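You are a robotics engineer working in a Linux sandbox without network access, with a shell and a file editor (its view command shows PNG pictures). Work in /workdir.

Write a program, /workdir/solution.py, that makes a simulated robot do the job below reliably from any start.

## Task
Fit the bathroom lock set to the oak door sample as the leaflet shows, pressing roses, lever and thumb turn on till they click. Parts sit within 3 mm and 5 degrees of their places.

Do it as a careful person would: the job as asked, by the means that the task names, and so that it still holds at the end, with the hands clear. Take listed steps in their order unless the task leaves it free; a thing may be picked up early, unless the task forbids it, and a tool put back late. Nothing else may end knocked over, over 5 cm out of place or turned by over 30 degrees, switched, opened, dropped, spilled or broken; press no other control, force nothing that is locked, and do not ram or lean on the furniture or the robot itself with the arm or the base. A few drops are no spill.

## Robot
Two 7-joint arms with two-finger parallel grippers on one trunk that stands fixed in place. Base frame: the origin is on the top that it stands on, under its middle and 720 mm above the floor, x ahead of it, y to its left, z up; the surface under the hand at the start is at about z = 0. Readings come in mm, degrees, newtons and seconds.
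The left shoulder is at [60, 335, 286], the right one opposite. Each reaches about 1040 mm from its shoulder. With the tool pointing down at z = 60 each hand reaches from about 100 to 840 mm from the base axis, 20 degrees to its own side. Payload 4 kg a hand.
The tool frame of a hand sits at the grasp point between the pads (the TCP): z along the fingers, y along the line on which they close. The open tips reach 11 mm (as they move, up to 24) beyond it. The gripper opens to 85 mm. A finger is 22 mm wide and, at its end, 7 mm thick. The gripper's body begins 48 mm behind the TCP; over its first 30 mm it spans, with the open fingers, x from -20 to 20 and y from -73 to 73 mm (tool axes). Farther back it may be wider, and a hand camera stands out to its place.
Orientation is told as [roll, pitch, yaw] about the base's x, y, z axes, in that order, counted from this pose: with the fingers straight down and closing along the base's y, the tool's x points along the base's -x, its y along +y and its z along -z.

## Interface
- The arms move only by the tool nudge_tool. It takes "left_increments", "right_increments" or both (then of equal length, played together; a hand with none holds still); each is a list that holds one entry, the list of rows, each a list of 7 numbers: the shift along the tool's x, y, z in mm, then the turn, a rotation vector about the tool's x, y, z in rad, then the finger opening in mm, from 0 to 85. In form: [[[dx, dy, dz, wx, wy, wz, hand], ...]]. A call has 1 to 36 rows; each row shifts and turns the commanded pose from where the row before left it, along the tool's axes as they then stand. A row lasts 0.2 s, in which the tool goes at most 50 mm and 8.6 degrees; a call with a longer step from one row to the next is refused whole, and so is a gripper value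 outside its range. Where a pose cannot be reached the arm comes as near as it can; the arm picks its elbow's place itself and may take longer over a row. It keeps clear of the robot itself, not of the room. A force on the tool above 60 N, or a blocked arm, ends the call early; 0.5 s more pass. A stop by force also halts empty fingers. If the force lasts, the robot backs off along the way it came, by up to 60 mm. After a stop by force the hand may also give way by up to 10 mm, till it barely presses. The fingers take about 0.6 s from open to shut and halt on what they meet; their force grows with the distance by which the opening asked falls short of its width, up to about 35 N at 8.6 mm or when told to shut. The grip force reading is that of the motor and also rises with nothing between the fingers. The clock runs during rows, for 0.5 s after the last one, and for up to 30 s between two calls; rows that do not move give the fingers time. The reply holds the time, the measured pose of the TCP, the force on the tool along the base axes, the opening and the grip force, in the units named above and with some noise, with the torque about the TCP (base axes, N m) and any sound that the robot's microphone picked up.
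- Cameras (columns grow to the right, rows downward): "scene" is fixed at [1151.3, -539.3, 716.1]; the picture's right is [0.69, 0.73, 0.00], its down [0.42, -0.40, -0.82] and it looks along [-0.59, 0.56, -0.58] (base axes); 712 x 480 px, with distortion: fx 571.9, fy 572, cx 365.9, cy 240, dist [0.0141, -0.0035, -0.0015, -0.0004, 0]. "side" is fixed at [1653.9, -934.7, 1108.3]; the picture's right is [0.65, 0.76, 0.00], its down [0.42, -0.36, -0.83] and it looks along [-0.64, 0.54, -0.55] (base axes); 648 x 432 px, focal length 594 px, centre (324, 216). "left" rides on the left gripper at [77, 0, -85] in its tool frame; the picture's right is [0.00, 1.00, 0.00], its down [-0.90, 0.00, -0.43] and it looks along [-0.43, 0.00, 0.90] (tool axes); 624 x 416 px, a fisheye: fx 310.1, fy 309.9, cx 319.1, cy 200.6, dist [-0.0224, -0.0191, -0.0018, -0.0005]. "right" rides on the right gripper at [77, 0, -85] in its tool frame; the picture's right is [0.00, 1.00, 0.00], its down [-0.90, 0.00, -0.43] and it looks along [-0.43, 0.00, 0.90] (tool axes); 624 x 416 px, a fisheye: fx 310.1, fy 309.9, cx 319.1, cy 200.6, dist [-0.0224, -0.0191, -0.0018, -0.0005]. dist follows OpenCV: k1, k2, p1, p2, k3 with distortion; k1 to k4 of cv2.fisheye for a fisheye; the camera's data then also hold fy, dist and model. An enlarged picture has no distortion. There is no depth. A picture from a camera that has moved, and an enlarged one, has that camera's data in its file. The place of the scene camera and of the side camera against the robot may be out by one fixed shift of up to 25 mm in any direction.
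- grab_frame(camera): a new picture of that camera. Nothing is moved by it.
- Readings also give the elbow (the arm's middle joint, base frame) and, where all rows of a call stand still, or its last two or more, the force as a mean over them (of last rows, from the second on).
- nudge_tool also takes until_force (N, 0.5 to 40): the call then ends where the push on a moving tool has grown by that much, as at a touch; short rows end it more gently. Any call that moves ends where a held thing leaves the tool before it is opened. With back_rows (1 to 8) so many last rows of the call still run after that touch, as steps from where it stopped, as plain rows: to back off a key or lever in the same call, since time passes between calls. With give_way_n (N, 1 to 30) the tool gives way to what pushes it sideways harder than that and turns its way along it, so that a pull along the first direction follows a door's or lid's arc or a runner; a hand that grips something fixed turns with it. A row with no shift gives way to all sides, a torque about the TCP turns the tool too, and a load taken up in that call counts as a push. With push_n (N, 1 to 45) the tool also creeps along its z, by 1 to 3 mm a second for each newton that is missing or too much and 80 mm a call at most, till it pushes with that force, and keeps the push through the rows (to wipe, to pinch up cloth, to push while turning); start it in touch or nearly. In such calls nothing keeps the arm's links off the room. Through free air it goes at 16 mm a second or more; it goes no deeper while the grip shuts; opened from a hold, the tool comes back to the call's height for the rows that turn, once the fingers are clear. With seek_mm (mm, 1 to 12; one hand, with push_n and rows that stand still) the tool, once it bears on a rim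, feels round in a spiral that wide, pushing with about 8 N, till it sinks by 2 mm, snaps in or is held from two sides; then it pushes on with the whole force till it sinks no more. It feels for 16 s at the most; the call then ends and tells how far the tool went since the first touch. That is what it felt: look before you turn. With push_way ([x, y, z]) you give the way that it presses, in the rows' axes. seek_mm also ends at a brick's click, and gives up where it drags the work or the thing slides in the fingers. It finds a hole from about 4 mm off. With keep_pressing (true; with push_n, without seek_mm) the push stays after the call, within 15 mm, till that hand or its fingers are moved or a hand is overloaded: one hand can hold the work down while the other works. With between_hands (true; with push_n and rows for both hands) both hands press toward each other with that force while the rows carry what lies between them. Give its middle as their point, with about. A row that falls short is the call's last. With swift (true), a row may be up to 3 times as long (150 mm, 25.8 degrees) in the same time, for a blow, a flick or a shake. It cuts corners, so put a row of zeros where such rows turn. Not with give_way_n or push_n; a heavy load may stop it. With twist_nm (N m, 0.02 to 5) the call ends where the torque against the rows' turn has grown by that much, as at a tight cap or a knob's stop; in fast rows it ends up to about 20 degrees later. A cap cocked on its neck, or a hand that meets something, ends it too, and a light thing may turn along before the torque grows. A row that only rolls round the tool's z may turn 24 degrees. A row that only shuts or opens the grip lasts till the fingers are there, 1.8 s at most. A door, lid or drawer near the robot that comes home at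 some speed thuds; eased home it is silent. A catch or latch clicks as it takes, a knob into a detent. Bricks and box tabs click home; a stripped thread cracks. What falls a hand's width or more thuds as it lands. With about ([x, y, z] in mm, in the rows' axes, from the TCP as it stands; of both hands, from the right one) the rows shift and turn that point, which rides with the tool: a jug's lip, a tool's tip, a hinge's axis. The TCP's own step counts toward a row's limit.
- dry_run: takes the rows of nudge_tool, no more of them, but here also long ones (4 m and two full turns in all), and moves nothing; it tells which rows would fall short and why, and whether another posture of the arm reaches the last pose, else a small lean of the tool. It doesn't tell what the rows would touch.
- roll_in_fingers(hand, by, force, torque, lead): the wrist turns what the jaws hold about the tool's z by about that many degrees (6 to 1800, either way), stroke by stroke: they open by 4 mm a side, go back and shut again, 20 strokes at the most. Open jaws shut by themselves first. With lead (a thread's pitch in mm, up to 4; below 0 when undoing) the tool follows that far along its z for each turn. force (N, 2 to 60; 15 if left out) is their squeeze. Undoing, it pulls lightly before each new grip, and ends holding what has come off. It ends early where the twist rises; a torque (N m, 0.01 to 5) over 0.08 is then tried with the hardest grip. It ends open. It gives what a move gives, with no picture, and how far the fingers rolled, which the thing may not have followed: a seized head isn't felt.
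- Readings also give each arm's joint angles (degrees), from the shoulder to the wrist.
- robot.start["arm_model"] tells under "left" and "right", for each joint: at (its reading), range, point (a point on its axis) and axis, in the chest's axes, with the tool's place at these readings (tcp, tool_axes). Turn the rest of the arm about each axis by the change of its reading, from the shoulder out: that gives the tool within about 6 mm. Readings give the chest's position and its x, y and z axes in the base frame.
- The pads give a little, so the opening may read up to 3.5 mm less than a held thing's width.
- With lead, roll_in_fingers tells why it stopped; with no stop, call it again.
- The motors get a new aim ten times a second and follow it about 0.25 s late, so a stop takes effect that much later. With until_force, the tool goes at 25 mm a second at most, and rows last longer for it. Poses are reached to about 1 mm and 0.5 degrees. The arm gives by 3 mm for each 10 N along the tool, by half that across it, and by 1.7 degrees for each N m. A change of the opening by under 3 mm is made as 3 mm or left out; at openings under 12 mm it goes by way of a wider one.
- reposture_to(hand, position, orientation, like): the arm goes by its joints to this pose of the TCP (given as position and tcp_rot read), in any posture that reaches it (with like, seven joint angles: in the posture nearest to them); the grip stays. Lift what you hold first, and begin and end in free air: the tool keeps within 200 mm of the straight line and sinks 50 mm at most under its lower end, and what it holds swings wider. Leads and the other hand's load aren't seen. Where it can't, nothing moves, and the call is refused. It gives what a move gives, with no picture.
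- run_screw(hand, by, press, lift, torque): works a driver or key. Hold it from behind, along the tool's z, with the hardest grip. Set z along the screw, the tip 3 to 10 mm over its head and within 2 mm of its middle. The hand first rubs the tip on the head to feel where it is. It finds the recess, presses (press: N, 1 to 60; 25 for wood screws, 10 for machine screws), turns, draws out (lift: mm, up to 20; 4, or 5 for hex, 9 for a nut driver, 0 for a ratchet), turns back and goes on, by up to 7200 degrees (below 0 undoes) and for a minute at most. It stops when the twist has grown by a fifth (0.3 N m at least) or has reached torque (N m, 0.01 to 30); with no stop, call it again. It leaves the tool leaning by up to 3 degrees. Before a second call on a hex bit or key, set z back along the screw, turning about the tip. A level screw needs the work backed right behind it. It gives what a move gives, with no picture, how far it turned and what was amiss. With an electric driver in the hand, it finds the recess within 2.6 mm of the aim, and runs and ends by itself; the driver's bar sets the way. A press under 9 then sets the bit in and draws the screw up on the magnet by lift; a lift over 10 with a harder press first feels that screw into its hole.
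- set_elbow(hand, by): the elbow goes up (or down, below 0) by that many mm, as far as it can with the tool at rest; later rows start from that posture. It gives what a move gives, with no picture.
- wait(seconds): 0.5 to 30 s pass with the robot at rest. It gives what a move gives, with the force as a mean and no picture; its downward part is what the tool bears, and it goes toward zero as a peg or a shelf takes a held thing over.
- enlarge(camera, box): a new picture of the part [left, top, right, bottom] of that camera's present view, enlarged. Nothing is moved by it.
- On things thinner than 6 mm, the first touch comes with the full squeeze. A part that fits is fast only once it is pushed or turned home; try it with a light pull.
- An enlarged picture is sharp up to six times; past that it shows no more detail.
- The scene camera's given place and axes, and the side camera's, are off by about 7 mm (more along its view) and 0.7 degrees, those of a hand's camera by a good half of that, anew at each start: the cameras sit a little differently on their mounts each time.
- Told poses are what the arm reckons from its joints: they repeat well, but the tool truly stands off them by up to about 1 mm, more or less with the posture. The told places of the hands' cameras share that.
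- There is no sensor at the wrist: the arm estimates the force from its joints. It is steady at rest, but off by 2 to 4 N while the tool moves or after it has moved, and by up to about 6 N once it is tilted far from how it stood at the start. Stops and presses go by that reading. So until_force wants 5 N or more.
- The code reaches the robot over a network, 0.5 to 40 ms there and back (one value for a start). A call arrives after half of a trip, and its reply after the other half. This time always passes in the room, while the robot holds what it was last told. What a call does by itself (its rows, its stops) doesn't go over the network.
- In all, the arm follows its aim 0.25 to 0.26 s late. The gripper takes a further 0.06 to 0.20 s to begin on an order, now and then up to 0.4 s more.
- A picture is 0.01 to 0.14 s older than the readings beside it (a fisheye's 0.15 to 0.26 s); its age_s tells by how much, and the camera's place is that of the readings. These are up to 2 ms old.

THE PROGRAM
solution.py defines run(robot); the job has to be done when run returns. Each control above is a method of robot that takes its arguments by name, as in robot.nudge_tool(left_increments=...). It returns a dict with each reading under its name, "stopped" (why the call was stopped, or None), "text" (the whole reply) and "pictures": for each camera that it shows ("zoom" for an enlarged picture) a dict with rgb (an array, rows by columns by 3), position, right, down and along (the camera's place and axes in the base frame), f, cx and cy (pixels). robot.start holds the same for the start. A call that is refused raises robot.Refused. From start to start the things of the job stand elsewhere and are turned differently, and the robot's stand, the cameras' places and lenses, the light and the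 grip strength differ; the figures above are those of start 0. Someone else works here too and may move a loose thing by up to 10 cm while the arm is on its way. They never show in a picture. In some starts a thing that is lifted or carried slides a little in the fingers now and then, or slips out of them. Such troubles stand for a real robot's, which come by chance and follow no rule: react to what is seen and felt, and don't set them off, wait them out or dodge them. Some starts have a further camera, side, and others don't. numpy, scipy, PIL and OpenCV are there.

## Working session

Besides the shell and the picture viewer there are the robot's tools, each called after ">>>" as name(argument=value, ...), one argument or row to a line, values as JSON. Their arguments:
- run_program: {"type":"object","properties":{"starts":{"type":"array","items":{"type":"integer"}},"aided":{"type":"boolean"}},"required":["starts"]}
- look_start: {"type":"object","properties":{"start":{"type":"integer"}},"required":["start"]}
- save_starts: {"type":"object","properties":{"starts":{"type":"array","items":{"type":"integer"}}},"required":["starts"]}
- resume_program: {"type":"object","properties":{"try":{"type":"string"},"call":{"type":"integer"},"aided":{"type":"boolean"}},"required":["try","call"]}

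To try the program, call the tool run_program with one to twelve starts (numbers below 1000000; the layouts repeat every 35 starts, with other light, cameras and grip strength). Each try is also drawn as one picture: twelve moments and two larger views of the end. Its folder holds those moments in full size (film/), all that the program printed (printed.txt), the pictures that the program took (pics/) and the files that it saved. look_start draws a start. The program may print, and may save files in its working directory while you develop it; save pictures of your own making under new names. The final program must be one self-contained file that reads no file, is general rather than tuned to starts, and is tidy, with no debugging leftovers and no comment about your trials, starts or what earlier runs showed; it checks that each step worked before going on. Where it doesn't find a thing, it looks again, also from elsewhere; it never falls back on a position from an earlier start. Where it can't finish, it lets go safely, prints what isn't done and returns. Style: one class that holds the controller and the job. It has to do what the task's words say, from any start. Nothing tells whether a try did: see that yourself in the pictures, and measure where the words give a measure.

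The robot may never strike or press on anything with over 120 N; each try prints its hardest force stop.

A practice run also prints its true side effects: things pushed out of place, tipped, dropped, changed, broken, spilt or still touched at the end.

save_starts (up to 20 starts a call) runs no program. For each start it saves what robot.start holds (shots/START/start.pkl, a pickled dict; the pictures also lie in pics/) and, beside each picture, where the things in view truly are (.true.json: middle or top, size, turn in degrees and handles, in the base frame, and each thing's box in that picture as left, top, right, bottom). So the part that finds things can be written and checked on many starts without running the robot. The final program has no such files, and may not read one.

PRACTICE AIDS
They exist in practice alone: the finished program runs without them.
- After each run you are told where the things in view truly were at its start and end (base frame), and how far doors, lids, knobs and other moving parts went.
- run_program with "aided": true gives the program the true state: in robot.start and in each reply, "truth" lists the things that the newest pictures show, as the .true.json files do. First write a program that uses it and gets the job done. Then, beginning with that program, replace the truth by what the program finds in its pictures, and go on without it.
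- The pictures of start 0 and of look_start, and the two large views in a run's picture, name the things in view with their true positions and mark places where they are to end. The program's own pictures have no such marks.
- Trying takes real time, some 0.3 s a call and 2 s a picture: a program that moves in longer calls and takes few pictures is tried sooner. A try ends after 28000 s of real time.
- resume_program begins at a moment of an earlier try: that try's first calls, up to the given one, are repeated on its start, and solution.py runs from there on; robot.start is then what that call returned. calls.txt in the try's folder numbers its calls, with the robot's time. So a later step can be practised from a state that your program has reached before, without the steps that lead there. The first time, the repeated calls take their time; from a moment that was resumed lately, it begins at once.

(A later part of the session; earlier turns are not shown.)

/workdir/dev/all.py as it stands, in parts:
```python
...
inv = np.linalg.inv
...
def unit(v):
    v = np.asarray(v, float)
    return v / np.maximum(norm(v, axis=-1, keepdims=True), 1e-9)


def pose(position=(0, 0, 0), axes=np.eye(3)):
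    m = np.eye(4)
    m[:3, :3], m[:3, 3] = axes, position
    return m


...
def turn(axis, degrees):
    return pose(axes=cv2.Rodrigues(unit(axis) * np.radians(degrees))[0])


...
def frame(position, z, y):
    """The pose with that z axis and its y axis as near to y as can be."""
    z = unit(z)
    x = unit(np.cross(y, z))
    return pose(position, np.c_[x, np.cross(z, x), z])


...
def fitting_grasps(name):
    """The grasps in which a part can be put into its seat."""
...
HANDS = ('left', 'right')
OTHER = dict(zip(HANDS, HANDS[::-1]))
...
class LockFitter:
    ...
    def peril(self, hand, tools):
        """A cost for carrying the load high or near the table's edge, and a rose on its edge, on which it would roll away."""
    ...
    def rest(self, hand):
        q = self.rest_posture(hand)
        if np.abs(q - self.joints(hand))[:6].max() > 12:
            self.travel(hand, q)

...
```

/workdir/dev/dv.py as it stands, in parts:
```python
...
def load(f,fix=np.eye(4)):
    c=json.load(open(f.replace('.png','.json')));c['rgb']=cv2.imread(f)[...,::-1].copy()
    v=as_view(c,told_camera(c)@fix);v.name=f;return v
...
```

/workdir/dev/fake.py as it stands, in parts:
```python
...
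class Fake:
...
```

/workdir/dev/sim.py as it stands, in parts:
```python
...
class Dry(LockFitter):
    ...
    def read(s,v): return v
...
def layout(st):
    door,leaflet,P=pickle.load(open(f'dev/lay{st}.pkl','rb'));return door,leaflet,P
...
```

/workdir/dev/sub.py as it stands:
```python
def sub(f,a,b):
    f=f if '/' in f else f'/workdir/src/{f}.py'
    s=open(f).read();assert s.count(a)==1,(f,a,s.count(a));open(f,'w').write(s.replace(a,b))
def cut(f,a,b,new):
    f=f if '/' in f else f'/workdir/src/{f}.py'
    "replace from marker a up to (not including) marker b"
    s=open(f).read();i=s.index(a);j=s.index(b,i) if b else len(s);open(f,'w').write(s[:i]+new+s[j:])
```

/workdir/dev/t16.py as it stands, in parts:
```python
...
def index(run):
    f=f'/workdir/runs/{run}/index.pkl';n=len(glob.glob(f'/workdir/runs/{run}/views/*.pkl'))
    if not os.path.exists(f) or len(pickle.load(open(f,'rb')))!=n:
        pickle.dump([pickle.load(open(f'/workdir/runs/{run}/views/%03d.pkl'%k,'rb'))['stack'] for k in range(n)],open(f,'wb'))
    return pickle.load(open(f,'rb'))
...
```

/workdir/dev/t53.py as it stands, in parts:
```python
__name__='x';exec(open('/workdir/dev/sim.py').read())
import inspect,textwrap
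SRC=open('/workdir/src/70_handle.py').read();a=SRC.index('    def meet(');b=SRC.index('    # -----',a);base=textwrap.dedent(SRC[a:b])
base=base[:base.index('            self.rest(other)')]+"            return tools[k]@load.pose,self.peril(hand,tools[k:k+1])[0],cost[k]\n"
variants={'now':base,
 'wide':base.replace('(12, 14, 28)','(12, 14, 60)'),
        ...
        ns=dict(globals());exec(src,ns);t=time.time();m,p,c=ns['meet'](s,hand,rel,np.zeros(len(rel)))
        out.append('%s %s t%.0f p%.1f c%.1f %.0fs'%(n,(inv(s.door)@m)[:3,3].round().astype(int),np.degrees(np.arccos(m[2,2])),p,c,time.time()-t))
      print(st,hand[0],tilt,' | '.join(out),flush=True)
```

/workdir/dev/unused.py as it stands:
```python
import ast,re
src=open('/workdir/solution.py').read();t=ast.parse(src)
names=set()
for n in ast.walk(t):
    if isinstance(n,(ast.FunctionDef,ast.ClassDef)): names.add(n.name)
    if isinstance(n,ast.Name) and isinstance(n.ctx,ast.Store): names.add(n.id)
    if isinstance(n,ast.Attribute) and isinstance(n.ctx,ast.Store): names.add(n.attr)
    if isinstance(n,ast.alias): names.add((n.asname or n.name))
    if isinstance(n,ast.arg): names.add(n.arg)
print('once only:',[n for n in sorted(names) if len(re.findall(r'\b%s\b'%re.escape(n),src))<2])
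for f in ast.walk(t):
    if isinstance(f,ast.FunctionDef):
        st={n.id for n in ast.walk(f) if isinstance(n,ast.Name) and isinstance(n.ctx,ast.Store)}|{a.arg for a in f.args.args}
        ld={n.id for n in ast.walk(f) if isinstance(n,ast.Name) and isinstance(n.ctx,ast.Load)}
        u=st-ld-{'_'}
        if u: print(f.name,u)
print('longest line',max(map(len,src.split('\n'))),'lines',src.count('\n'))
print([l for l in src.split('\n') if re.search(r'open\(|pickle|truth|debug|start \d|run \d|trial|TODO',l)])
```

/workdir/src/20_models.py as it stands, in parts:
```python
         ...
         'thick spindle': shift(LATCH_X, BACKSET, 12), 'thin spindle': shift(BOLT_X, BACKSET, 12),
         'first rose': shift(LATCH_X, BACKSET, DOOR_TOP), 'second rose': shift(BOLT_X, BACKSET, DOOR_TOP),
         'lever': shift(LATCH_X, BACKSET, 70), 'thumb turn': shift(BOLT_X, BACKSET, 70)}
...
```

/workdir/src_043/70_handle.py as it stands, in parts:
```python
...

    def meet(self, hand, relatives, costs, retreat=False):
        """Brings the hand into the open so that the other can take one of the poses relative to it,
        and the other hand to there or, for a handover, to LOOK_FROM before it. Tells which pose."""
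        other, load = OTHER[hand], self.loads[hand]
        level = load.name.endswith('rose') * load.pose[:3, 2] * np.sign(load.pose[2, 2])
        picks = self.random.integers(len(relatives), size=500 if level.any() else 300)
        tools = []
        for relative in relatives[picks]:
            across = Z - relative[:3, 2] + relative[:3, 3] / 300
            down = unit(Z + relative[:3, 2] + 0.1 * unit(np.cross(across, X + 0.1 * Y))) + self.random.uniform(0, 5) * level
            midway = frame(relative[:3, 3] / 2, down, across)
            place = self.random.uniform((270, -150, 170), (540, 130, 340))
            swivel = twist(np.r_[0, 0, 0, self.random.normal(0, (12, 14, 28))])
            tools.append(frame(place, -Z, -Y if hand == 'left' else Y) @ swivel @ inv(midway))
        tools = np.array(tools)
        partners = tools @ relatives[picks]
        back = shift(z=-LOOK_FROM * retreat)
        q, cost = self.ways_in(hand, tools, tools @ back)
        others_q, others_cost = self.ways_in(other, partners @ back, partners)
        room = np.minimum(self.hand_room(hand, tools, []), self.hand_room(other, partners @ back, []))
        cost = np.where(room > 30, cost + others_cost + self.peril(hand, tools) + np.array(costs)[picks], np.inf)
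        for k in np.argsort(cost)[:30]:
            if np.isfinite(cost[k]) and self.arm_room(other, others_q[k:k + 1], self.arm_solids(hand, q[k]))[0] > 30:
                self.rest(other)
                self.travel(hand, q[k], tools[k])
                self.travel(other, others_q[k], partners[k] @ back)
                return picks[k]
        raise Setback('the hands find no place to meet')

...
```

```bash
cd /workdir && cat src/50_robot.py src/60_look.py
```

```text
# ---------------------------------------------------------------- the controller and the job

HANDS = ('left', 'right')
OTHER = dict(zip(HANDS, HANDS[::-1]))
CLUTTER, LIFT, LOOK_FROM, STANDOFF, HOVER, RELEASE = 45.0, 100.0, 100.0, 55.0, 10.0, 12.0
TOUCH, FLUSH, RUN_UP, DRAG = 7.0, 5.0, 15.0, 50.0
HANDOVER, RELAY = 6.0, 14.0
SURVEY = np.array([(-280, -90, 10), (-260, 160, 10), (20, 190, 10), (20, -130, 10), (310, -110, 10), (330, 70, 10)])
OPEN_TABLE = (400, 0, 0)
BEHIND = box((-900, -190), (-900, 900), (-700, 1500))


class Setback(Exception):
    """A step did not work out."""


class Refusal(Setback):
    """A move cannot be made; the robot has not stirred."""


TROUBLES = (Setback, ValueError)  # the latter is what a fit or a search with nothing to go on raises


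class LockFitter:
    def __init__(self, robot):
        self.robot, self.now = robot, robot.start
        self.random = np.random.default_rng(0)
        self.chains = {h: arm_chain(self.now['arm_model'][h], self.now['chest position']) for h in HANDS}
        self.cameras = {name: as_view(p, told_camera(p)) for name, p in self.now['pictures'].items()}
        self.mounts = {h: inv(self.tool(h)) @ self.cameras[h].camera for h in HANDS}
        self.fixes = {name: np.eye(4) for name in self.cameras}
        self.aims = {h: self.tool(h) for h in HANDS}
        self.openings = {h: OPEN for h in HANDS}
        self.loads = {h: None for h in HANDS}
        self.margin = 50.0
        self.sounds = []
        self.door = self.leaflet = None
        self.scene_agrees, self.surveys, self.pushes = False, 0, 0
        self.parts, self.fitted, self.home, self.picks = {}, [], set(), []

    # ------------------------------------------------------------ readings

    def call(self, control, **arguments):
        try:
            reply = getattr(self.robot, control)(**arguments)
        except self.robot.Refused as refusal:
            raise Refusal(f'{control} was refused: {refusal}')
        if 'left_position' in reply:
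            self.now = reply
        if reply.get('heard'):
            self.sounds.append(str(reply['heard']))
        for hand, load in self.loads.items():
            if load and (self.gap(hand) < 2 or f'{hand} hand): the held thing left' in str(reply.get('stopped'))):
                self.lose(hand)
        return reply

    def lose(self, hand):
        """A part has left the fingers: it is in its seat, or back where it lay, or else has to be looked for."""
        name = self.loads[hand].name
        lain = self.parts[name]
        self.parts[name], self.loads[hand] = self.load_pose(hand), None
        self.aims = {h: self.tool(h) for h in HANDS}
        if not self.at_seat(name):
            if norm((self.parts.pop(name) - lain)[:2, 3]) < 15 and lain[2, 3] < DOOR_TOP:
                self.parts[name] = lain
        raise Setback(f'the {name} has slipped out of the fingers')

    def tool(self, hand):
        axes = Rotation.from_euler('xyz', self.now[hand + '_tcp_rot'], degrees=True).as_matrix()
        return pose(self.now[hand + '_position'], axes) @ DOWN

    def joints(self, hand):
        return np.array(self.now[hand + '_joint angles'], float)

    def gap(self, hand):
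        return self.now[hand + '_finger_gap']

    def click(self):
        return any('snap' in sound for sound in self.sounds)

    # ------------------------------------------------------------ what is in the way

    def furniture(self):
        leaflet = placed(self.door, [LEAFLET_ZONE]) if self.leaflet is None else placed(self.leaflet, LEAFLET.solids)
        return placed(self.door, FIXTURES + LADDER) + leaflet + MAST + [BEHIND]

    def things(self, *without):
        held = [load.name for load in self.loads.values() if load]
        return solids_of({name: m for name, m in self.parts.items() if name not in (*without, *held)})

    def columns(self):
        """The arms' bases, generously."""
        feet = [self.chains[hand].points[0] * (1, 1, 0) - 6 * X for hand in HANDS]
        return [rod(foot - 20 * Z, foot + 340 * Z, 66) for foot in feet]

    def arm_solids(self, hand, q=None, bare=False):
        """An arm with its column, hand and load, as it stands or in the posture q."""
        tools, points, axes = forward(self.chains[hand], np.array([self.joints(hand) if q is None else q]))
        nodes, load = spine(points, axes)[0], self.loads[hand]
        solids = placed(tools[0], fingers(round(self.gap(hand))) + PALM)
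        solids += placed(tools[0] @ load.pose, shape_of(load.name).solids) if load and not bare else []
        for link in (0, 1, 3, 4, 6, 7, 9):
            a, b, radius = nodes[link], nodes[link + 1], SPINE_RADII[link]
            solids.append(rod(a - radius * unit(b - a), b + radius * unit(b - a), radius, radius - 5))
        return solids

    def arm_room(self, hand, q, other):
        """How far the links keep from the surroundings, the other arm and their own hand."""
        tools, points, axes = forward(self.chains[hand], q)
        centres, radii = arm_balls(points, axes)
        room = np.minimum(clearance(self.furniture() + other, centres, 130), centres[..., 2] - CLUTTER) - radii
        column = points[:, 1, None] * np.c_[np.ones((5, 2)), np.linspace(0.2, 1, 5)]
        own = np.concatenate([column, centres[:, :8]], 1)
        palm = carried(tools, [(0, 0, -30), (30, 0, -110), (0, 0, -190), (0, 0, -300)])
        return np.minimum(room.min(1), norm(own[:, :, None] - palm[:, None], axis=3).min((1, 2)) - 125)

    def hand_room(self, hand, tools, other):
        """How far the hand and its load keep from everything, loose things on the table included."""
        cover, load = hand_balls(round(self.gap(hand))), self.loads[hand]
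        if load:
            cover = np.concatenate([cover, balls(placed(load.pose, shape_of(load.name).solids), 20)])
        centres = carried(tools, cover[:, :3])
        room = np.minimum(clearance(self.furniture() + self.things() + other, centres, 110), centres[..., 2] - CLUTTER)
        return (room - cover[:, 3]).min(1)

    def peril(self, hand, tools):
        """A cost for carrying the load high or near the table's edge, and a rose on its edge, on which it would roll away."""
        load = self.loads[hand]
        if not load:
            return np.zeros(len(tools))
        poses = inv(self.door) @ tools @ load.pose
        inside = (WORKTOP.half - np.abs(poses[:, :3, 3] - WORKTOP.frame[:3, 3]))[:, :2].min(1)
        tilt = np.degrees(np.arccos(np.minimum(np.abs(poses[:, 2, 2]), 1))) * load.name.endswith('rose')
        return poses[:, 2, 3] / 200 + 3.5 * ramp(inside, 340, 110) + tilt / 12

    def room(self, hand, q):
        other = self.arm_solids(OTHER[hand])
        tools = forward(self.chains[hand], q)[0]
        return np.c_[self.arm_room(hand, q, other), self.hand_room(hand, tools, other)]

    # ------------------------------------------------------------ moving

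    def postures(self, hand, goals, other=None):
        """The best posture for each tool pose, and its cost (infinite where there is none)."""
        chain, now = self.chains[hand], self.joints(hand)
        starts = seeds(chain, goals, now)
        q, reached = inverse(chain, np.repeat(goals, starts.shape[1], 0), starts.reshape(-1, 7))
        cost = np.full(len(q), np.inf)
        if reached.any():
            found = q[reached]
            room = self.arm_room(hand, found, self.arm_solids(OTHER[hand]) if other is None else other)
            effort = strain(chain, found) + np.abs(found - now).max(1) / 150 + ramp(room, 45, 15)
            cost[reached] = np.where(room > 15, effort, np.inf)
        pick = np.arange(len(goals)) * starts.shape[1] + cost.reshape(len(goals), -1).argmin(1)
        return q[pick], cost[pick]

    def detour(self, hand, q):
        """A cost for a posture whose straight way leads through the other arm or the furniture."""
        return 2 * ramp(self.room(hand, np.linspace(self.joints(hand), q, 9)[1:-1]).min(), 10, -60)

    def route(self, hand, goal, margin, retreat, daring):
        """Postures that lead to the goal along straight lines in joint space, or None. From tight
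        ends the way has to gain room by retreat mm for each degree, until it has the margin.
        The load's peril may exceed that at the ends by daring."""
        chain, start = self.chains[hand], self.joints(hand)
        ends = np.array([start, goal])
        at_ends = self.room(hand, ends) - 4
        peril = self.peril(hand, forward(chain, ends)[0]).max() + daring

        def free(q):
            needed = (at_ends + retreat * np.abs(q[:, None] - ends).max(2)[..., None]).min(1)
            return (self.room(hand, q) >= np.minimum(needed, margin)).all(1) & (self.peril(hand, forward(chain, q)[0]) < peril)

        def linked(a, b):
            count = int(np.abs(b - a) @ (0.4, 0.4, 0.3, 0.35, 0.2, 0.2, 0.1)) + 2
            way = a + np.r_[1:count, 0.25, 0.5, count - 0.5, count - 0.25][:, None] / count * (b - a)
            return free(way[::4]).all() and free(way).all()

        if linked(start, goal):
            return [goal]
        from_start, to_goal = [], []
        for spread in (8, 16, 28, 45):
            vias = start + self.random.uniform(0, 1, (200, 1)) * (goal - start) + self.random.normal(0, spread, (200, 7))
            vias = vias[(limit_room(chain, vias).min(1) > 8) & (strain(chain, vias) < 6)]
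            vias = vias[free(vias)] if len(vias) else vias
            for via in sorted(vias, key=lambda v: norm(v - ends, axis=1).sum())[:30]:
                first, second = linked(start, via), linked(via, goal)
                if first and second:
                    return [via, goal]
                from_start += [via] * bool(first)
                to_goal += [via] * bool(second)
            for a, b in sorted(product(from_start, to_goal), key=lambda pair: norm(pair[0] - pair[1]))[:25]:
                if linked(a, b):
                    return [a, b, goal]
        return None

    def swing(self, hand, q, goal=None):
        """Goes straight in joint space, in as many pieces as the robot's own limits for that ask."""
        way = np.linspace(self.joints(hand), q, 21)
        tools = forward(self.chains[hand], way)[0]
        track, goal = tools[:, :3, 3], tools[-1] if goal is None else goal
        if min(track[[0, -1], 2]) - track[:, 2].min() < 35 and norm(track - np.linspace(track[0], track[-1], 21), axis=1).max() < 150:
            try:
                reply = self.call('reposture_to', hand=hand, position=goal[:3, 3].tolist(), like=q.tolist(),
                                  orientation=euler_angles(goal @ DOWN))
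            except Refusal:
                if np.abs(way[-1] - way[0]).max() < 15:
                    return self.move(hand, tools[10], goal)
            else:
                self.aims[hand] = goal
                return self.arrive(hand, reply)
        self.swing(hand, way[10])
        self.swing(hand, q, goal)

    def arrive(self, hand, reply):
        """Checks a move through free air, and keeps the reckoned commanded pose true."""
        off = untwist(inv(self.aims[hand]) @ self.tool(hand))
        close = not reply['stopped'] and norm(off[:3]) < 2.5 and norm(off[3:]) < 1.5
        self.aims[hand] = self.aims[hand] @ twist(0.3 * off) if close else self.tool(hand)
        if reply['stopped'] or norm(off[:3]) > 25 or norm(off[3:]) > 6:
            raise Setback(f"the {hand} hand did not arrive: {reply['stopped'] or 'it fell short'}")
        return close

    def travel(self, hand, q, goal=None):
        for demands in ((self.margin, 0.5, 0.8), (self.margin, 0.5, 3), (12, 0.1, np.inf)):
            if way := self.route(hand, q, *demands):
                for via in way[:-1]:
                    self.swing(hand, via)
                return self.swing(hand, q, goal)
        raise Refusal(f'the {hand} arm finds no free way')

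    def rows(self, hand, goals, step=45.0, **options):
        """One nudge_tool call that runs straight from goal to goal."""
        poses = [self.aims[hand]]
        for goal in goals:
            poses += between(poses[-1], goal, max(step, norm(goal[:3, 3] - poses[-1][:3, 3]) * len(goals) / 34))
        steps = [untwist(inv(a) @ b) for a, b in zip(poses, poses[1:])]
        table = [[*s[:3].tolist(), *np.radians(s[3:]).tolist(), float(self.openings[hand])] for s in steps]
        self.aims[hand] = poses[-1]
        return self.call('nudge_tool', **{hand + '_increments': [table]}, **options)

    def move(self, hand, *goals, step=40.0):
        if not self.arrive(hand, self.rows(hand, goals, step)):
            self.arrive(hand, self.rows(hand, goals[-1:], step))

    def feel(self, hand, goal, force, step=4.0):
        """Moves until the push has grown by the force, and tells whether it did."""
        start = self.aims[hand]
        touched = bool(self.rows(hand, [goal], step, until_force=force)['stopped'])
        if touched:
            way = goal[:3, 3] - start[:3, 3]
            share = (self.tool(hand) - start)[:3, 3] @ way / (way @ way)
            self.aims[hand] = pose(share * way) @ start @ twist(np.r_[0, 0, 0, share * untwist(inv(start) @ goal)[3:]])
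        return touched

    def probe(self, hand, goal, near=2.0):
        """Feels its way to the goal, and tells how far it stays short. The force reading wavers,
        so a stop that is not near the goal counts only if the hand stops there again."""
        left = np.inf
        while self.feel(hand, goal, TOUCH):
            before, left = left, apart(self.tool(hand), goal)[0]
            if left < near or left > before - 1.2 or self.click():
                return left
        return 0.0

    def jaws(self, hand, opening):
        self.openings[hand] = min(opening, OPEN)
        self.rows(hand, [self.aims[hand]])
        return self.gap(hand)

    def rest_posture(self, hand):
        """Folded back over its own shoulder, or as near to that as the surroundings allow."""
        q = np.tile([0.0, -20, 0, 104, 0, 96, np.clip(self.joints(hand)[6], -90, 90)], (5, 1))
        q[:, 0] = np.arange(0, 50, 10) * (1 if hand == 'left' else -1)
        room = np.minimum(self.arm_room(hand, q, []), self.hand_room(hand, forward(self.chains[hand], q)[0], []))
        return q[np.minimum(room, 35).argmax()]

    def rest(self, hand):
        q = self.rest_posture(hand)
        if np.abs(q - self.joints(hand))[:6].max() > 12:
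            self.travel(hand, q)

    # ------------------------------------------------------------ looking

    def camera_pose(self, camera):
        told = self.tool(camera) @ self.mounts[camera] if camera in HANDS else self.cameras[camera].camera
        return told @ self.fixes[camera]

    def photo(self, camera, point, radius):
        """An enlarged picture of a ball round the point."""
        whole = self.cameras[camera]
        local = moved(inv(self.camera_pose(camera)), point)
        middle, size = pixels(whole, local), np.array(whole.rgb.shape[1::-1])
        if local[2] < 20 or not within(whole, middle, -40):
            raise Setback(f'the {camera} camera does not face that way')
        half = max(whole.f * np.arctan(radius / norm(local)), 45)
        low, high = np.clip(middle - half, 0, size - 60), np.clip(middle + half, 60, size)
        if camera in HANDS:
            self.call('wait', seconds=0.5)
        picture = self.call('enlarge', camera=camera, box=[int(v) for v in (*low, *high)])['pictures']['zoom']
        view = as_view(picture, told_camera(picture) @ self.fixes[camera])
        view.name, view.slack = camera, 0.4 if camera in HANDS else 2.5
        view.screens = self.columns()
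        for hand in HANDS:
            own = placed(self.tool(hand), fingers(round(self.gap(hand))))
            view.screens += own if hand == camera else self.arm_solids(hand, bare=True)
        return view

    def viewpoints(self, hand, point, distances, leans, earlier=(), roll=0, without=(), along=None, keep_clear=(), targets=None):
        """Costs, postures and tool poses for a clear look at the targets round the point: from another side than the
        earlier views, with the wrist rolled against theirs, and along a given line, as far as these are asked for."""
        sights = [moved(turn(Z, a + 7 * lean) @ turn(Y, lean), -Z) for lean in leans for a in range(0, 360, 45 if lean else 360)]
        eyes = np.array([point - d * s for s in sights for d in distances])
        targets = point + 22 * np.array([X, -X, Y, -Y, 0.3 * Z]) if targets is None else targets
        other = self.arm_solids(OTHER[hand]) + list(keep_clear)
        blockers = self.furniture() + self.things(*without) + self.arm_solids(OTHER[hand], bare=True)
        targets = np.r_[targets[distance(blockers, targets) > 1], [point]]
        blind = np.array([6 * hidden(blockers, targets, eye).mean() for eye in eyes])
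        for view in earlier:
            blind += 6 * ramp(unit(point - eyes) @ unit(point - view.camera[:3, 3]), np.cos(0.7), np.cos(0.35))
        if along is not None:
            blind += 6 * (1 - np.abs(unit(point - eyes) @ along))
        mount = self.mounts[hand] @ self.fixes[hand]
        tools = np.array([frame(eye, point - eye, X + 0.1 * Y) @ turn(Z, a) @ turn(X, -11) @ inv(mount)
                          for eye in eyes for a in range(0, 360, 45)])
        behind_fingers = hidden(fingers(round(self.gap(hand))), carried(inv(tools), targets).reshape(-1, 3), mount[:3, 3])
        cost = np.repeat(blind, 8) + 12 * behind_fingers.reshape(len(tools), -1).mean(1)
        for view in earlier:
            cost += roll * np.clip((tools @ mount)[:, :3, 0] @ view.camera[:3, 0], 0.3, 1)
        usable = self.hand_room(hand, tools, other) > self.margin
        if not usable.any():
            return []
        q, effort = self.postures(hand, tools[usable], other)
        best = sorted(zip(effort + cost[usable], q, tools[usable]), key=rating)[:40]
        return [(cost + self.detour(hand, q), q, tool) for cost, q, tool in best if np.isfinite(cost)]

    def face(self, hand, point, distances, leans, **wishes):
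        for _, q, tool in sorted(self.viewpoints(hand, point, distances, leans, **wishes), key=rating)[:8]:
            with suppress(Refusal):
                return self.travel(hand, q, tool)
        raise Setback(f'the {hand} hand finds no place to look from')

    def look(self, hand, point, radius, distances, leans, **wishes):
        self.face(hand, point, distances, leans, **wishes)
        return self.photo(hand, point, radius)

    def find_door(self):
        """Finds the door sample roughly from afar, and confirms it with a hand's camera."""
        views = list(self.cameras.values())
        for hand in ('right', 'left', 'right'):
            self.door = find_station(views)
            self.parts = {name: self.door @ m for name, m in SPINDLE_RACK.items()}
            view = self.look(hand, moved(self.door, (0, 40, 40)), 380, (400, 450), (0, 20, 35))
            door, match = fit_pose(STATION, [view], find_station([view], self.door), (9, 9, 4, 0.5, 0.5, 2), (12, 6, 3, 2))
            if match > 0.3:
                self.door = door
                return view
            self.rest(hand)
            pictures = {name: self.call('grab_frame', camera=name)['pictures'][name] for name in self.cameras}
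            views = [view] + [as_view(p, told_camera(p)) for p in pictures.values()]
        raise Setback('the door sample is nowhere to be seen')

    def calibrate(self, hand, views):
        """Finds how the hand's camera really sits, from looks at the door with the wrist turned."""
        self.rest(OTHER[hand])
        own = []
        for leans in ((0, 15), (40,), (30, 45), (20, 40)):
            own.append(self.look(hand, moved(self.door, (0, 50, 55)), 135, (250, 290), leans, earlier=own, roll=4))
        views += own
        door = shift(*self.door[:2, 3]) @ turn(Z, heading_of(self.door))

        def place(x, view):
            return inv(view.camera @ twist(x[6:12] if view.name == 'left' else x[12:])) @ door @ twist(x[:6])

        x, match = fit(STATION, views, place, [6, 6, 0.7, 0.1, 0.1, 1.5] + 2 * [4, 4, 4, 0.5, 0.5, 0.5], (10, 6, 3, 1.5, 1, 0.7))
        if match < 0.25:
            raise Setback(f'the {hand} camera does not agree with itself')
        self.door = door @ twist(x[:6])
        for name, fix in zip(HANDS, (twist(x[6:12]), twist(x[12:]))):
            self.fixes[name] = self.fixes[name] @ fix
            for view in views:
                view.camera = view.camera @ fix if view.name == name else view.camera
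        return match
```

```bash
cd /workdir && cat src/65_parts.py; cat build.sh; nproc
```

```text
    def get_bearings(self):
        """Finds the door sample, how the cameras sit, the leaflet's stand and the parts."""
        views = [self.find_door()]
        for hand, margin in (('right', 30), ('left', 22)):
            self.margin = margin
            self.calibrate(hand, views)
        self.parts = {name: self.door @ m for name, m in SPINDLE_RACK.items()}
        self.rest('left')
        scene = self.photo('scene', moved(self.door, (80, 60, 40)), 560)
        x, match = fit(STATION, [scene], lambda x, v: inv(v.camera @ twist(x)) @ self.door,
                       (18, 18, 18, 0.7, 0.7, 0.7), (40, 25, 12, 6, 3, 2))
        self.fixes['scene'], scene.camera = twist(x), scene.camera @ twist(x)
        self.scene_agrees = match > 0.33
        leaflet, match = find_leaflet(views[:1] + [scene] * self.scene_agrees, self.door)
        self.leaflet = leaflet if match > 0.22 else None
        self.survey()

    def read(self, view):
        return read_metal(view, self.door, self.furniture())

    def nearest_hand(self, point):
        return min(HANDS, key=lambda hand: norm(point - self.chains[hand].points[1]))

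    def survey(self):
        """Looks over the whole worktop for the loose parts."""
        spots = moved(self.door, SURVEY + self.random.normal(0, (25, 25, 0), np.shape(SURVEY)) * (self.surveys > 0))
        leans = ((0, 15, 30, 42), (30, 42), (20, 50))[self.surveys % 3]
        self.surveys += 1
        views = []
        for hand in HANDS:
            self.rest(OTHER[hand])
            for spot in spots:
                if self.nearest_hand(spot) == hand:
                    with suppress(Setback):
                        views.append(self.read(self.look(hand, spot, 240, (380, 430), leans)))
        blind = moved(self.door, worktop_grid()[3::7, 3::7].reshape(-1, 3) + 15 * Z)
        blind = unseen(blind[distance(self.furniture() + self.columns(), blind) > 12], views)
        if self.scene_agrees:
            self.rest(HANDS[-1])
            views.append(self.read(self.photo('scene', moved(self.door, (20, 0, 20)), 620)))
        held = [load.name for load in self.loads.values() if load]
        self.parts = {n: m for n, m in self.parts.items() if n in (*self.fitted, *SPINDLE_RACK, *held)}
        self.make_out(views)
        if self.missing():
            views += self.fill_gaps(blind)
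            self.make_out(views)
        return views

    def missing(self):
        return [name for name in SEATS if name not in self.parts]

    def fill_gaps(self, blind):
        """Looks at the largest patches of the worktop that have not been seen."""
        views = []
        for _ in range(5):
            if len(blind):
                near = norm(blind[:, None] - blind, axis=2) < 130
                patch = near[(near.sum(1) * self.random.uniform(0.4, 1, len(blind))).argmax()]
                spot, hand = blind[patch].mean(0), self.nearest_hand(blind[patch].mean(0))
                with suppress(Setback):
                    self.rest(OTHER[hand])
                    views.append(self.read(self.look(hand, spot, 220, (300, 380), (0, 20, 40), targets=thinned(blind[patch], 20))))
                blind = unseen(blind[~patch], views[-1:])
        return views

    def make_out(self, views):
        """Names the parts in the views, and takes a closer look at metal that is left unexplained."""
        self.identify(views)
        for colour in ('steel', 'brass'):
            patches = [unclaimed(patch, self.parts) for patch in metal_spots(views, self.door, colour)]
            for patch in [patch for patch in patches if len(patch) > 20][:4]:
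                if any(shape_of(name).colour == colour for name in self.missing()):
                    with suppress(Setback):
                        self.identify(self.close_views(patch.mean(0) + 15 * Z, 120))

    def identify(self, views):
        fixed = self.furniture() + self.columns()
        self.parts = identify(self.missing(), self.parts, views, self.door, fixed, self.random, self.surveys > 1)

    def close_views(self, point, radius, without=(), targets=None):
        """Two looks at the point from different sides."""
        first = self.nearest_hand(point)
        for hand in (first, OTHER[first]):
            views = []
            with suppress(Setback):
                self.rest(OTHER[hand])
                for leans in ((0, 15, 30, 45), (30, 45)):
                    view = self.look(hand, point, radius, (230, 280), leans, earlier=views, without=without, targets=targets)
                    views.append(self.read(view))
                return views
        raise Setback('neither hand can get a look at it')

    def locate(self, name):
        """Finds from close by exactly how a loose part lies."""
        model, guess = shape_of(name), self.parts[name]
        middle = moved(guess, model.middle)
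        try:
            views = self.close_views(middle, model.radius + 40, [name])
        except Setback:
            self.forget(name)
            raise
        if name in SPINDLE_RACK and abs(guess[2, 2]) > 0.97:
            self.parts[name], match = fit_pose(model, views, guess, (1.5, 1.5, 1, 0.7, 0.7, 5), (3, 1.5, 0.7), self.furniture())
            if match > 0.2:
                return
        spots = middle * (1, 1, 0) + floor_at(self.door, middle) * Z + self.random.normal(0, (12, 12, 0), (50, 3))
        lean = 180 if guess[2, 2] < 0.85 else model.lean
        found = settle(model, views, guess, self.furniture()), search(model, views, spots, self.random, self.furniture(), lean)
        score, part = max(found, key=rating)
        self.parts[name] = bedded(model, part, self.furniture() + [TABLE])
        if score < SURE + 0.08 * (name in SPINDLE_RACK) or twin_of(name, part, self.parts):
            self.forget(name)
            raise Setback('it is no longer where it was')

    def fixed_solids(self):
        return self.furniture() + solids_of({name: self.parts[name] for name in self.fitted})

    def anchored(self, view, point):
        """The view with its camera shifted so that the door sample, near the point, is where it is known to be."""
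        rims = [ROSE.edges + np.r_[SEATS[n][:3, 3], [0] * 10] for n in self.fitted if n.endswith('rose')]
        solids = DOOR.solids + solids_of({name: SEATS[name] for name in self.fitted})
        sample_piece = SimpleNamespace(solids=solids, edges=np.concatenate([DOOR.edges] + rims), middle=moved(inv(self.door), point))
        loads = [s for h, load in self.loads.items() if load for s in placed(self.load_pose(h), shape_of(load.name).solids)]
        view.slack = 0.1
        door, match = fit_pose(sample_piece, [view], self.door, (1, 1, 1, 0.15, 0.15, 0.15), (3, 1.5, 0.8, 0.6), loads)
        if match > 0.25:
            view.camera = self.door @ inv(door) @ view.camera
        view.slack = 0.2 if match > 0.25 else 1.0
        return view

    def in_seat(self, name, views):
        """The pose on the way into its seat in which the part best explains the views, and how well it shows there."""
        model, seat, screens = shape_of(name), self.door @ SEATS[name], self.fixed_solids()
        guesses = [seat @ pose(-short * model.way - out * Y) for short in np.arange(0, min(model.depth, 50), 1.5)
                   for out in ((0, 2, 4) if name in THROUGH else (0,))]
        likely = sorted(guesses[1:] + [self.parts.get(name, seat)], key=lambda m: -evidence(model, views, m, screens, 1.0))
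        found = [fit_pose(model, views, m, (1, 1, 1, 1, 1, 2), (2.5, 1.2, 0.7), screens)[0] for m in [seat] + likely[:4]]
        part = max(found, key=lambda m: evidence(model, views, m, screens))
        votes = support(model, views, part, screens)
        return part, votes.sum() / (len(votes) + 10)

    def examine(self, name):
        """Looks at the part's seat, and tells whether the part is in it or on the way in. An empty
        mortise has the edges of a flush faceplate, so that counts only for one that was pushed there."""
        model, seat = shape_of(name), self.door @ SEATS[name]
        pushed = name in self.parts and self.offset(name)[0] < 2 * FLUSH
        targets = moved(seat, thinned(model.points, 150))
        targets = targets[distance(self.fixed_solids(), targets) > 1]
        point = moved(seat, -6 * Y) if name in TUBES else targets.mean(0)
        views = self.close_views(point, 90, [name], targets)
        self.parts[name], shown = self.in_seat(name, [self.anchored(view, point) for view in views])
        flush = name in TUBES and self.offset(name)[0] < FLUSH
        if not (pushed if flush else shown > (0.17 if pushed else 0.25)):
            self.forget(name)
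        return name in self.parts

    def forget(self, name):
        self.parts.pop(name, None)
#!/bin/sh
cat /workdir/src/*.py "$@" > /workdir/solution.py
2
```

```bash
cd /workdir && export OMP_NUM_THREADS=1 OPENBLAS_NUM_THREADS=1 && cp -r src src_046pre && cat > dev/t54.py <<'EOF'
__name__='x';exec(open('/workdir/dev/sim.py').read())
import inspect,textwrap
SRC=open('/workdir/src/70_handle.py').read();a=SRC.index('    def meet(');b=SRC.index('    # -----',a);base=textwrap.dedent(SRC[a:b])
base=base[:base.index('            self.rest(other)')]+"            return tools[k]@load.pose,self.peril(hand,tools[k:k+1])[0],cost[k]\n"
mix=base.replace('(12, 14, 28)','(10, 11, self.random.choice((28, 70)))').replace('size=500 if level.any() else 300','size=2400 if level.any() else 500').replace('(270, -150, 170), (540, 130, 340)','(270, -150, 150), (590, 130, 320)')
variants={'now':base,'mix':mix}
for st in (12,5,22):
  for hand in HANDS:
    for tilt in (0,19):
      s=Dry(Fake(st));s.door,s.leaflet,s.parts=layout(st);s.margin=22;LOG=[]
      g=[g for g in fitting_grasps('first rose') if abs(np.degrees(np.arccos(-g.pose[2,2]))-tilt)<1][0]
      s.loads[hand]=load=SimpleNamespace(name='first rose',pose=inv(g.pose),width=52);other=OTHER[hand]
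      to_tool = inv(s.mounts[other] @ s.fixes[other] @ turn(X, 8));centre, normal = load.pose[:3, 3], load.pose[:3, 2]
      sights = [unit(k * np.cross(Y, normal) - 0.6 * normal) for k in (1, -1)]
      rel = np.array([frame(centre + 215 * x, -x, Y) @ turn(Z, a) @ to_tool for x in sights for a in range(0, 360, 45)])
      out=[]
      for n,src in variants.items():
        ns=dict(globals());exec(src,ns);t=time.time();m,p,c=ns['meet'](s,hand,rel,np.zeros(len(rel)))
        out.append('%s %s t%.0f p%.1f c%.1f %.0fs'%(n,(inv(s.door)@m)[:3,3].round().astype(int),np.degrees(np.arccos(m[2,2])),p,c,time.time()-t))
      print(st,hand[0],tilt,' | '.join(out),flush=True)
EOF
python3 dev/t54.py
```

```text
12 l 0 now [-56 -32 291] t9 p2.2 c4.0 1s | mix [-76 -48 234] t2 p1.4 c3.3 5s
12 l 19 now [-60 -29 287] t11 p2.3 c4.2 1s | mix [-76 -45 231] t4 p1.5 c3.4 5s
12 r 0 now [ -67 -196  253] t22 p4.7 c6.3 1s | mix [132 -28 217] t6 p1.6 c3.9 5s
12 r 19 now [ 13 -83 202] t38 p4.2 c6.5 1s | mix [ 113 -172  206] t20 p4.0 c4.9 5s
5 l 0 now [206  23 198] t8 p1.7 c4.3 1s | mix [184  27 227] t16 p2.5 c4.8 5s
5 l 19 now [203  22 196] t9 p1.7 c4.2 1s | mix [179  45 291] t11 p2.6 c4.9 5s
5 r 0 now [125  68 182] t22 p3.4 c4.6 1s | mix [ 90  24 200] t19 p2.6 c4.3 5s
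5 r 19 now [219  21 219] t22 p3.0 c4.7 1s | mix [105  54 230] t8 p2.2 c4.1 5s
22 l 0 now [-27 -17 199] t8 p1.7 c3.6 1s | mix [ 39  80 215] t6 p2.3 c4.0 5s
22 l 19 now [-30 -15 196] t9 p1.7 c3.7 1s | mix [ 34  79 212] t7 p2.4 c4.1 5s
22 r 0 now [ 65 -41 292] t41 p4.8 c7.7 1s | mix [157  69 221] t29 p4.1 c6.1 6s
22 r 19 now [ 68 -40 297] t35 p4.4 c7.3 1s | mix [219 132 296] t12 p4.1 c6.0 5s
```

```bash
cd /workdir && export OMP_NUM_THREADS=1 OPENBLAS_NUM_THREADS=1 && python3 - <<'EOF'
exec(open('/workdir/dev/sub.py').read())
sub('70_handle','(12, 14, 28)','(10, 11, self.random.choice((28, 70)))')
sub('70_handle','size=500 if level.any() else 300','size=2400 if level.any() else 600')
sub('70_handle','(270, -150, 170), (540, 130, 340)','(270, -150, 150), (590, 130, 320)')
EOF
./build.sh && python3 dev/sim.py 0 5 22 12 2>&1 | tail -30; python3 dev/unused.py; cat dev/debug.py
```

```text
The lock set is fitted.
0 T=588 cpu=44 | latch: l c1.1/0.0 lean3 0s <0.6> w0.9 push[16,0s] | bolt: l c0.5/0.0 lean4 0s <1.3> w0.9 push[16,0s] | thick s: r c0.5/0.0 lean1 1s <1.5> w0.8 push[16,1s] push[9,0s] | thin sp: r c0.5/0.0 lean0 0s <1.5> w0.8 push[14,0s] push[9,0s] | first r: r c1.2/0.0 lean10 1s <2.5> <2.5> w0.6 push[20,1s] | second : l c1.3/0.0 lean17 1s <3.7> <1.8> w0.9 push[15,0s] | lever: l c1.4/0.0 lean7 1s <1.6> <2.0> <1.0> hand_over[26,2s] <1.2> w0.8 | thumb t: l c0.9/0.0 lean1 2s <0.8> hand_over[18,1s] <1.2> <0.8> <1.2> w0.8
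The lock set is fitted.
5 T=616 cpu=39 | lever: r c5.9/0.0 lean40 5s <1.9> <2.5> <4.0> put_down[15,1s] clear_away[49,6s] | latch: r c0.7/0.0 lean4 0s <2.9> <2.2> w0.9 push[14,0s] | bolt: l c1.0/0.0 lean9 0s <2.1> <0.8> w0.8 push[17,0s] | thick s: l c0.6/0.0 lean0 0s <1.6> w0.8 push[16,0s] push[9,0s] | thin sp: l c1.5/0.0 lean12 0s <1.7> w0.8 push[16,0s] push[9,0s] | first r: r c0.5/0.0 lean2 1s <1.9> <1.9> w0.9 push[12,0s] | second : r c2.0/0.0 lean22 1s <2.9> <2.9> w0.9 push[13,0s] | lever: r c1.8/0.0 lean25 0s <4.0> w0.9 | thumb t: l c5.5/0.0 lean26 1s <2.3> <3.0> hand_over[24,2s] <1.2> w0.9
The lock set is fitted.
22 T=565 cpu=37 | latch: r c1.5/0.0 lean18 1s <3.2> put_down[6,0s] | latch: l c3.9/0.0 lean6 0s <3.2> <1.6> w0.9 push[14,0s] | bolt: l c1.0/0.0 lean4 0s <0.6> w0.9 push[14,0s] | thick s: r c0.9/0.0 lean0 1s <1.5> w0.7 push[14,0s] push[9,0s] | thin sp: r c0.6/0.0 lean1 0s <1.5> w0.7 push[13,0s] push[9,0s] | first r: l c0.4/0.0 lean0 1s <2.2> <2.2> w0.3 push[16,0s] | second : l c0.2/0.0 lean0 1s <3.2> <1.4> w0.9 push[12,0s] | lever: r c0.7/0.0 lean7 1s <2.6> hand_over[18,1s] <1.7> w0.9 | thumb t: r c2.7/0.0 lean1 2s <1.8> hand_over[21,1s] <1.8> w0.9
The lock set is fitted.
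12 T=564 cpu=36 | latch: l c0.5/0.0 lean4 0s <2.2> w0.8 push[16,0s] | bolt: r c0.6/0.0 lean4 0s <0.6> w0.8 push[16,0s] | thick s: r c0.5/0.0 lean0 0s <1.5> w0.8 push[15,1s] push[9,0s] | thin sp: l c0.4/0.0 lean0 0s <1.5> w0.9 push[17,0s] push[9,0s] | first r: r c2.0/0.0 lean19 0s <2.3> <2.3> w0.7 push[15,0s] | second : r c0.2/0.0 lean0 1s <2.1> <2.1> w0.5 push[17,0s] | lever: l c1.1/0.0 lean7 1s <0.8> hand_over[22,1s] <1.2> <1.2> <1.2> w0.8 | thumb t: r c2.5/0.0 lean9 1s <1.4> hand_over[20,1s] <1.4> w0.9
once only: ['__init__', 'run']
longest line 142 lines 2370
[]


import pickle, time, traceback, os
np.set_printoptions(suppress=True, precision=1, linewidth=250)
KIND = {'tubular latch': 'latch', 'tubular bolt': 'bolt', 'door rose': 'rose', 'lever handle': 'lever', 'thumb turn': 'thumb turn', 'thick spindle': 'thick spindle', 'thin spindle': 'thin spindle'}
def slim(v):
    return dict(rgb=cv2.imencode('.jpg', v.rgb, [cv2.IMWRITE_JPEG_QUALITY, 97, cv2.IMWRITE_JPEG_SAMPLING_FACTOR, cv2.IMWRITE_JPEG_SAMPLING_FACTOR_444])[1], **{k: x for k, x in vars(v).items() if k not in ('rgb', 'blurs', 'screens', 'metal')}, screens=[tuple(s) for s in v.screens])
class Debug(LockFitter):
    calls, depth, shots = 0, 0, 0
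    def log(s, *a):
        with open('log.txt', 'a') as f: print('%4.0f c%d%s' % (s.now['t'], s.calls, ' ' * s.depth), *a, file=f)
    def call(s, control, **k):
        try: r = LockFitter.call(s, control, **k)
        except Refusal as e: s.log('REFUSED', e, *([k['hand'], s.joints(k['hand']), np.array(k['like']), s.joints(OTHER[k['hand']])] if 'like' in k else [])); raise
        except Setback as e: s.calls += 1; s.log('  > LOST', control, str(s.now.get('heard')), e); raise
        s.calls += 1
        with open('trace.pkl', 'ab') as f: pickle.dump(dict(c=s.calls, control=control, k=k, r={a: b for a, b in r.items() if a not in ('pictures', 'truth', 'text')}), f)
        if r.get('truth') and control == 'enlarge': s.truth = r['truth']
        if r.get('heard') or (r.get('stopped') and 'as much as was asked' not in r['stopped']):
            s.log('  >', control, r.get('heard') or '', '|', str(r.get('stopped')).split(';')[0][-70:])
        return r
    def photo(s, c, p, r):
        v = LockFitter.photo(s, c, p, r)
        v.truth, v.number = getattr(s, 'truth', []), s.shots
        os.makedirs('views', exist_ok=True)
        pickle.dump(dict(view=slim(v), door=s.door, leaflet=s.leaflet, parts=dict(s.parts), fitted=list(s.fitted), tools={h: s.tool(h) for h in HANDS}, loads={h: l and dict(vars(l)) for h, l in s.loads.items()}, point=p, stack=[f.name for f in traceback.extract_stack() if f.name in TRACED]), open('views/%03d.pkl' % s.shots, 'wb'))
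        s.shots += 1
        return v
    def err(s, name, m):
        sh = shape_of(name); c = moved(m, sh.middle)
        ts = [t for t in getattr(s, 'truth', []) if t['name'] in KIND and SHAPES[KIND[t['name']]] is sh and 'centre' in t]
        if not ts: return ''
        t = min(ts, key=lambda t: norm(c - t['centre']))
        return 'err %s tilt %.0f/%.0f yaw %.0f' % (c - t['centre'], np.degrees(np.arccos(np.clip(m[2, 2], -1, 1))), t.get('tilt', 0), (heading_of(m) - t['yaw'] + 90) % 180 - 90)
    def save(s):
        pickle.dump({k: v for k, v in vars(s).items() if k not in ('robot', 'now', 'cameras')} | {'cameras': {n: slim(v) for n, v in s.cameras.items()}}, open('state%d.pkl' % s.calls, 'wb'))
    def after(s, n, a, r, before):
        if n == 'check_load':
            l = s.loads[a[0]]; sup = [support(shape_of(l.name), [v], s.load_pose(a[0]), s.fixed_solids()) for v in a[1]]
            return 'sup %s change %s gap %.1f %s' % (' '.join('%.0f/%d' % (x.sum(), len(x)) for x in sup), untwist(inv(pose(l.pose[:3, 3])) @ l.pose @ inv(before) @ pose(l.pose[:3, 3])), s.gap(a[0]), s.err(l.name, s.load_pose(a[0])))
        if n in ('locate', 'examine') and a[0] in s.parts: return '%s %s %s' % ('sc%.2f' % LAST['score'] if n == 'locate' else '', np.array(s.offset(a[0])) if r else '', s.err(a[0], s.parts[a[0]]))
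        if n == 'in_seat': return 'shown %.2f' % r[1]
        if n == 'pick': return 'm%.2f' % LAST['match']
        if n == 'survey': return ' '.join('%s%s' % (k[:7], moved(inv(s.door) @ m, shape_of(k).middle).round()) for k, m in s.parts.items() if k not in s.fitted) + ' ERR ' + ' '.join('%.0f' % norm(np.array(e.split('[')[1].split(']')[0].split(), float)) if (e := s.err(k, m)) else '?' for k, m in s.parts.items() if k not in s.fitted)
        if n == 'plan_pick': return r and '%s cost %.1f lean %.0f w%d open %d fits %s' % (r.hand, r.cost, np.degrees(np.arccos(-r.tool[2, 2])), r.grasp.width, r.opening, r.grasp.fits)
        if n == 'spindle_top': return moved(inv(s.door @ SEATS[a[0]]), r)
        if n == 'find_lugs': return s.err(s.loads[a[0]].name, s.load_pose(a[0]))
        if n in ('feel', 'seek'): return '%s %s F %s' % ('%.0fN' % a[2] if n == 'feel' else '', 'short %s' % ((inv(s.door) @ a[1])[:3, 3] - (inv(s.door) @ s.tool(a[0]))[:3, 3]) if n == 'feel' else 'went %s' % ((inv(s.door) @ s.tool(a[0]))[:3, 3] - (inv(s.door) @ before)[:3, 3]), np.array(s.now[a[0] + '_contact_force']))
        if n == 'grip': return 'gap %.1f' % s.gap(a[0])
        if n == 'push': return 'left %.1f' % s.last_short
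        if n == 'get_bearings': return 'door %s %.1f scene %s leaflet %s' % (s.door[:3, 3], heading_of(s.door), s.scene_agrees, s.leaflet is not None)
        return '%.2f' % r if isinstance(r, (float, np.floating)) else r if isinstance(r, bool) else ''
    def short_of(s, *a):
        s.last_short = LockFitter.short_of(s, *a); return s.last_short
LAST = dict(match=0, score=0)
real_fit_pose, real_settle = fit_pose, settle
def fit_pose(*a, **k):
    r = real_fit_pose(*a, **k); LAST['match'] = r[1]; return r
def settle(*a, **k):
    r = real_settle(*a, **k); LAST['score'] = max(LAST['score'], r[0]); return r
TRACED = 'get_bearings calibrate survey locate examine in_seat plan_pick pick hand_over find_lugs put_down insert push align spindle_top slide_in seek feel check_load grip clear_away drag fill_gaps fit_part'.split()
def traced(n):
    f = getattr(LockFitter, n)
    def g(s, *a, **k):
        before = s.loads[a[0]].pose if n == 'check_load' else s.tool(a[0]) if n == 'seek' else None
        if n == 'locate': LAST['score'] = 0
        words = ' '.join(x for x in a if isinstance(x, str)); first = s.shots
        if n in ('fit_part', 'insert', 'hand_over', 'find_lugs'): s.save()
        s.depth += 1
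        try: r = f(s, *a, **k)
        except Setback as e: s.depth -= 1; s.log('!!', n, words, e); raise
        s.depth -= 1
        if n == 'feel' and not r: return r
        s.log(n, words, 'v%d-%d' % (first, s.shots - 1) if s.shots > first else '', s.after(n, a, r, before))
        return r
    setattr(Debug, n, g)
for n_ in TRACED:
    if hasattr(LockFitter, n_): traced(n_)
def run(robot):
    s = Debug(robot)
    try: s.work()
    except Exception: s.log(traceback.format_exc()); print(traceback.format_exc()[-600:])
    s.log('END cpu %.0f' % time.process_time())
_real_advance = LockFitter.advance
def _advance(s, name):
    try: return _real_advance(s, name)
    except ValueError: s.log('VALUEERROR', traceback.format_exc()); raise
Debug.advance = _advance
```

```bash
cd /workdir && ./build.sh && cp -r src src_046 && md5sum solution.py
```

```text
c9af2aaa3d154931b2c4899c20bc12a6  solution.py
```

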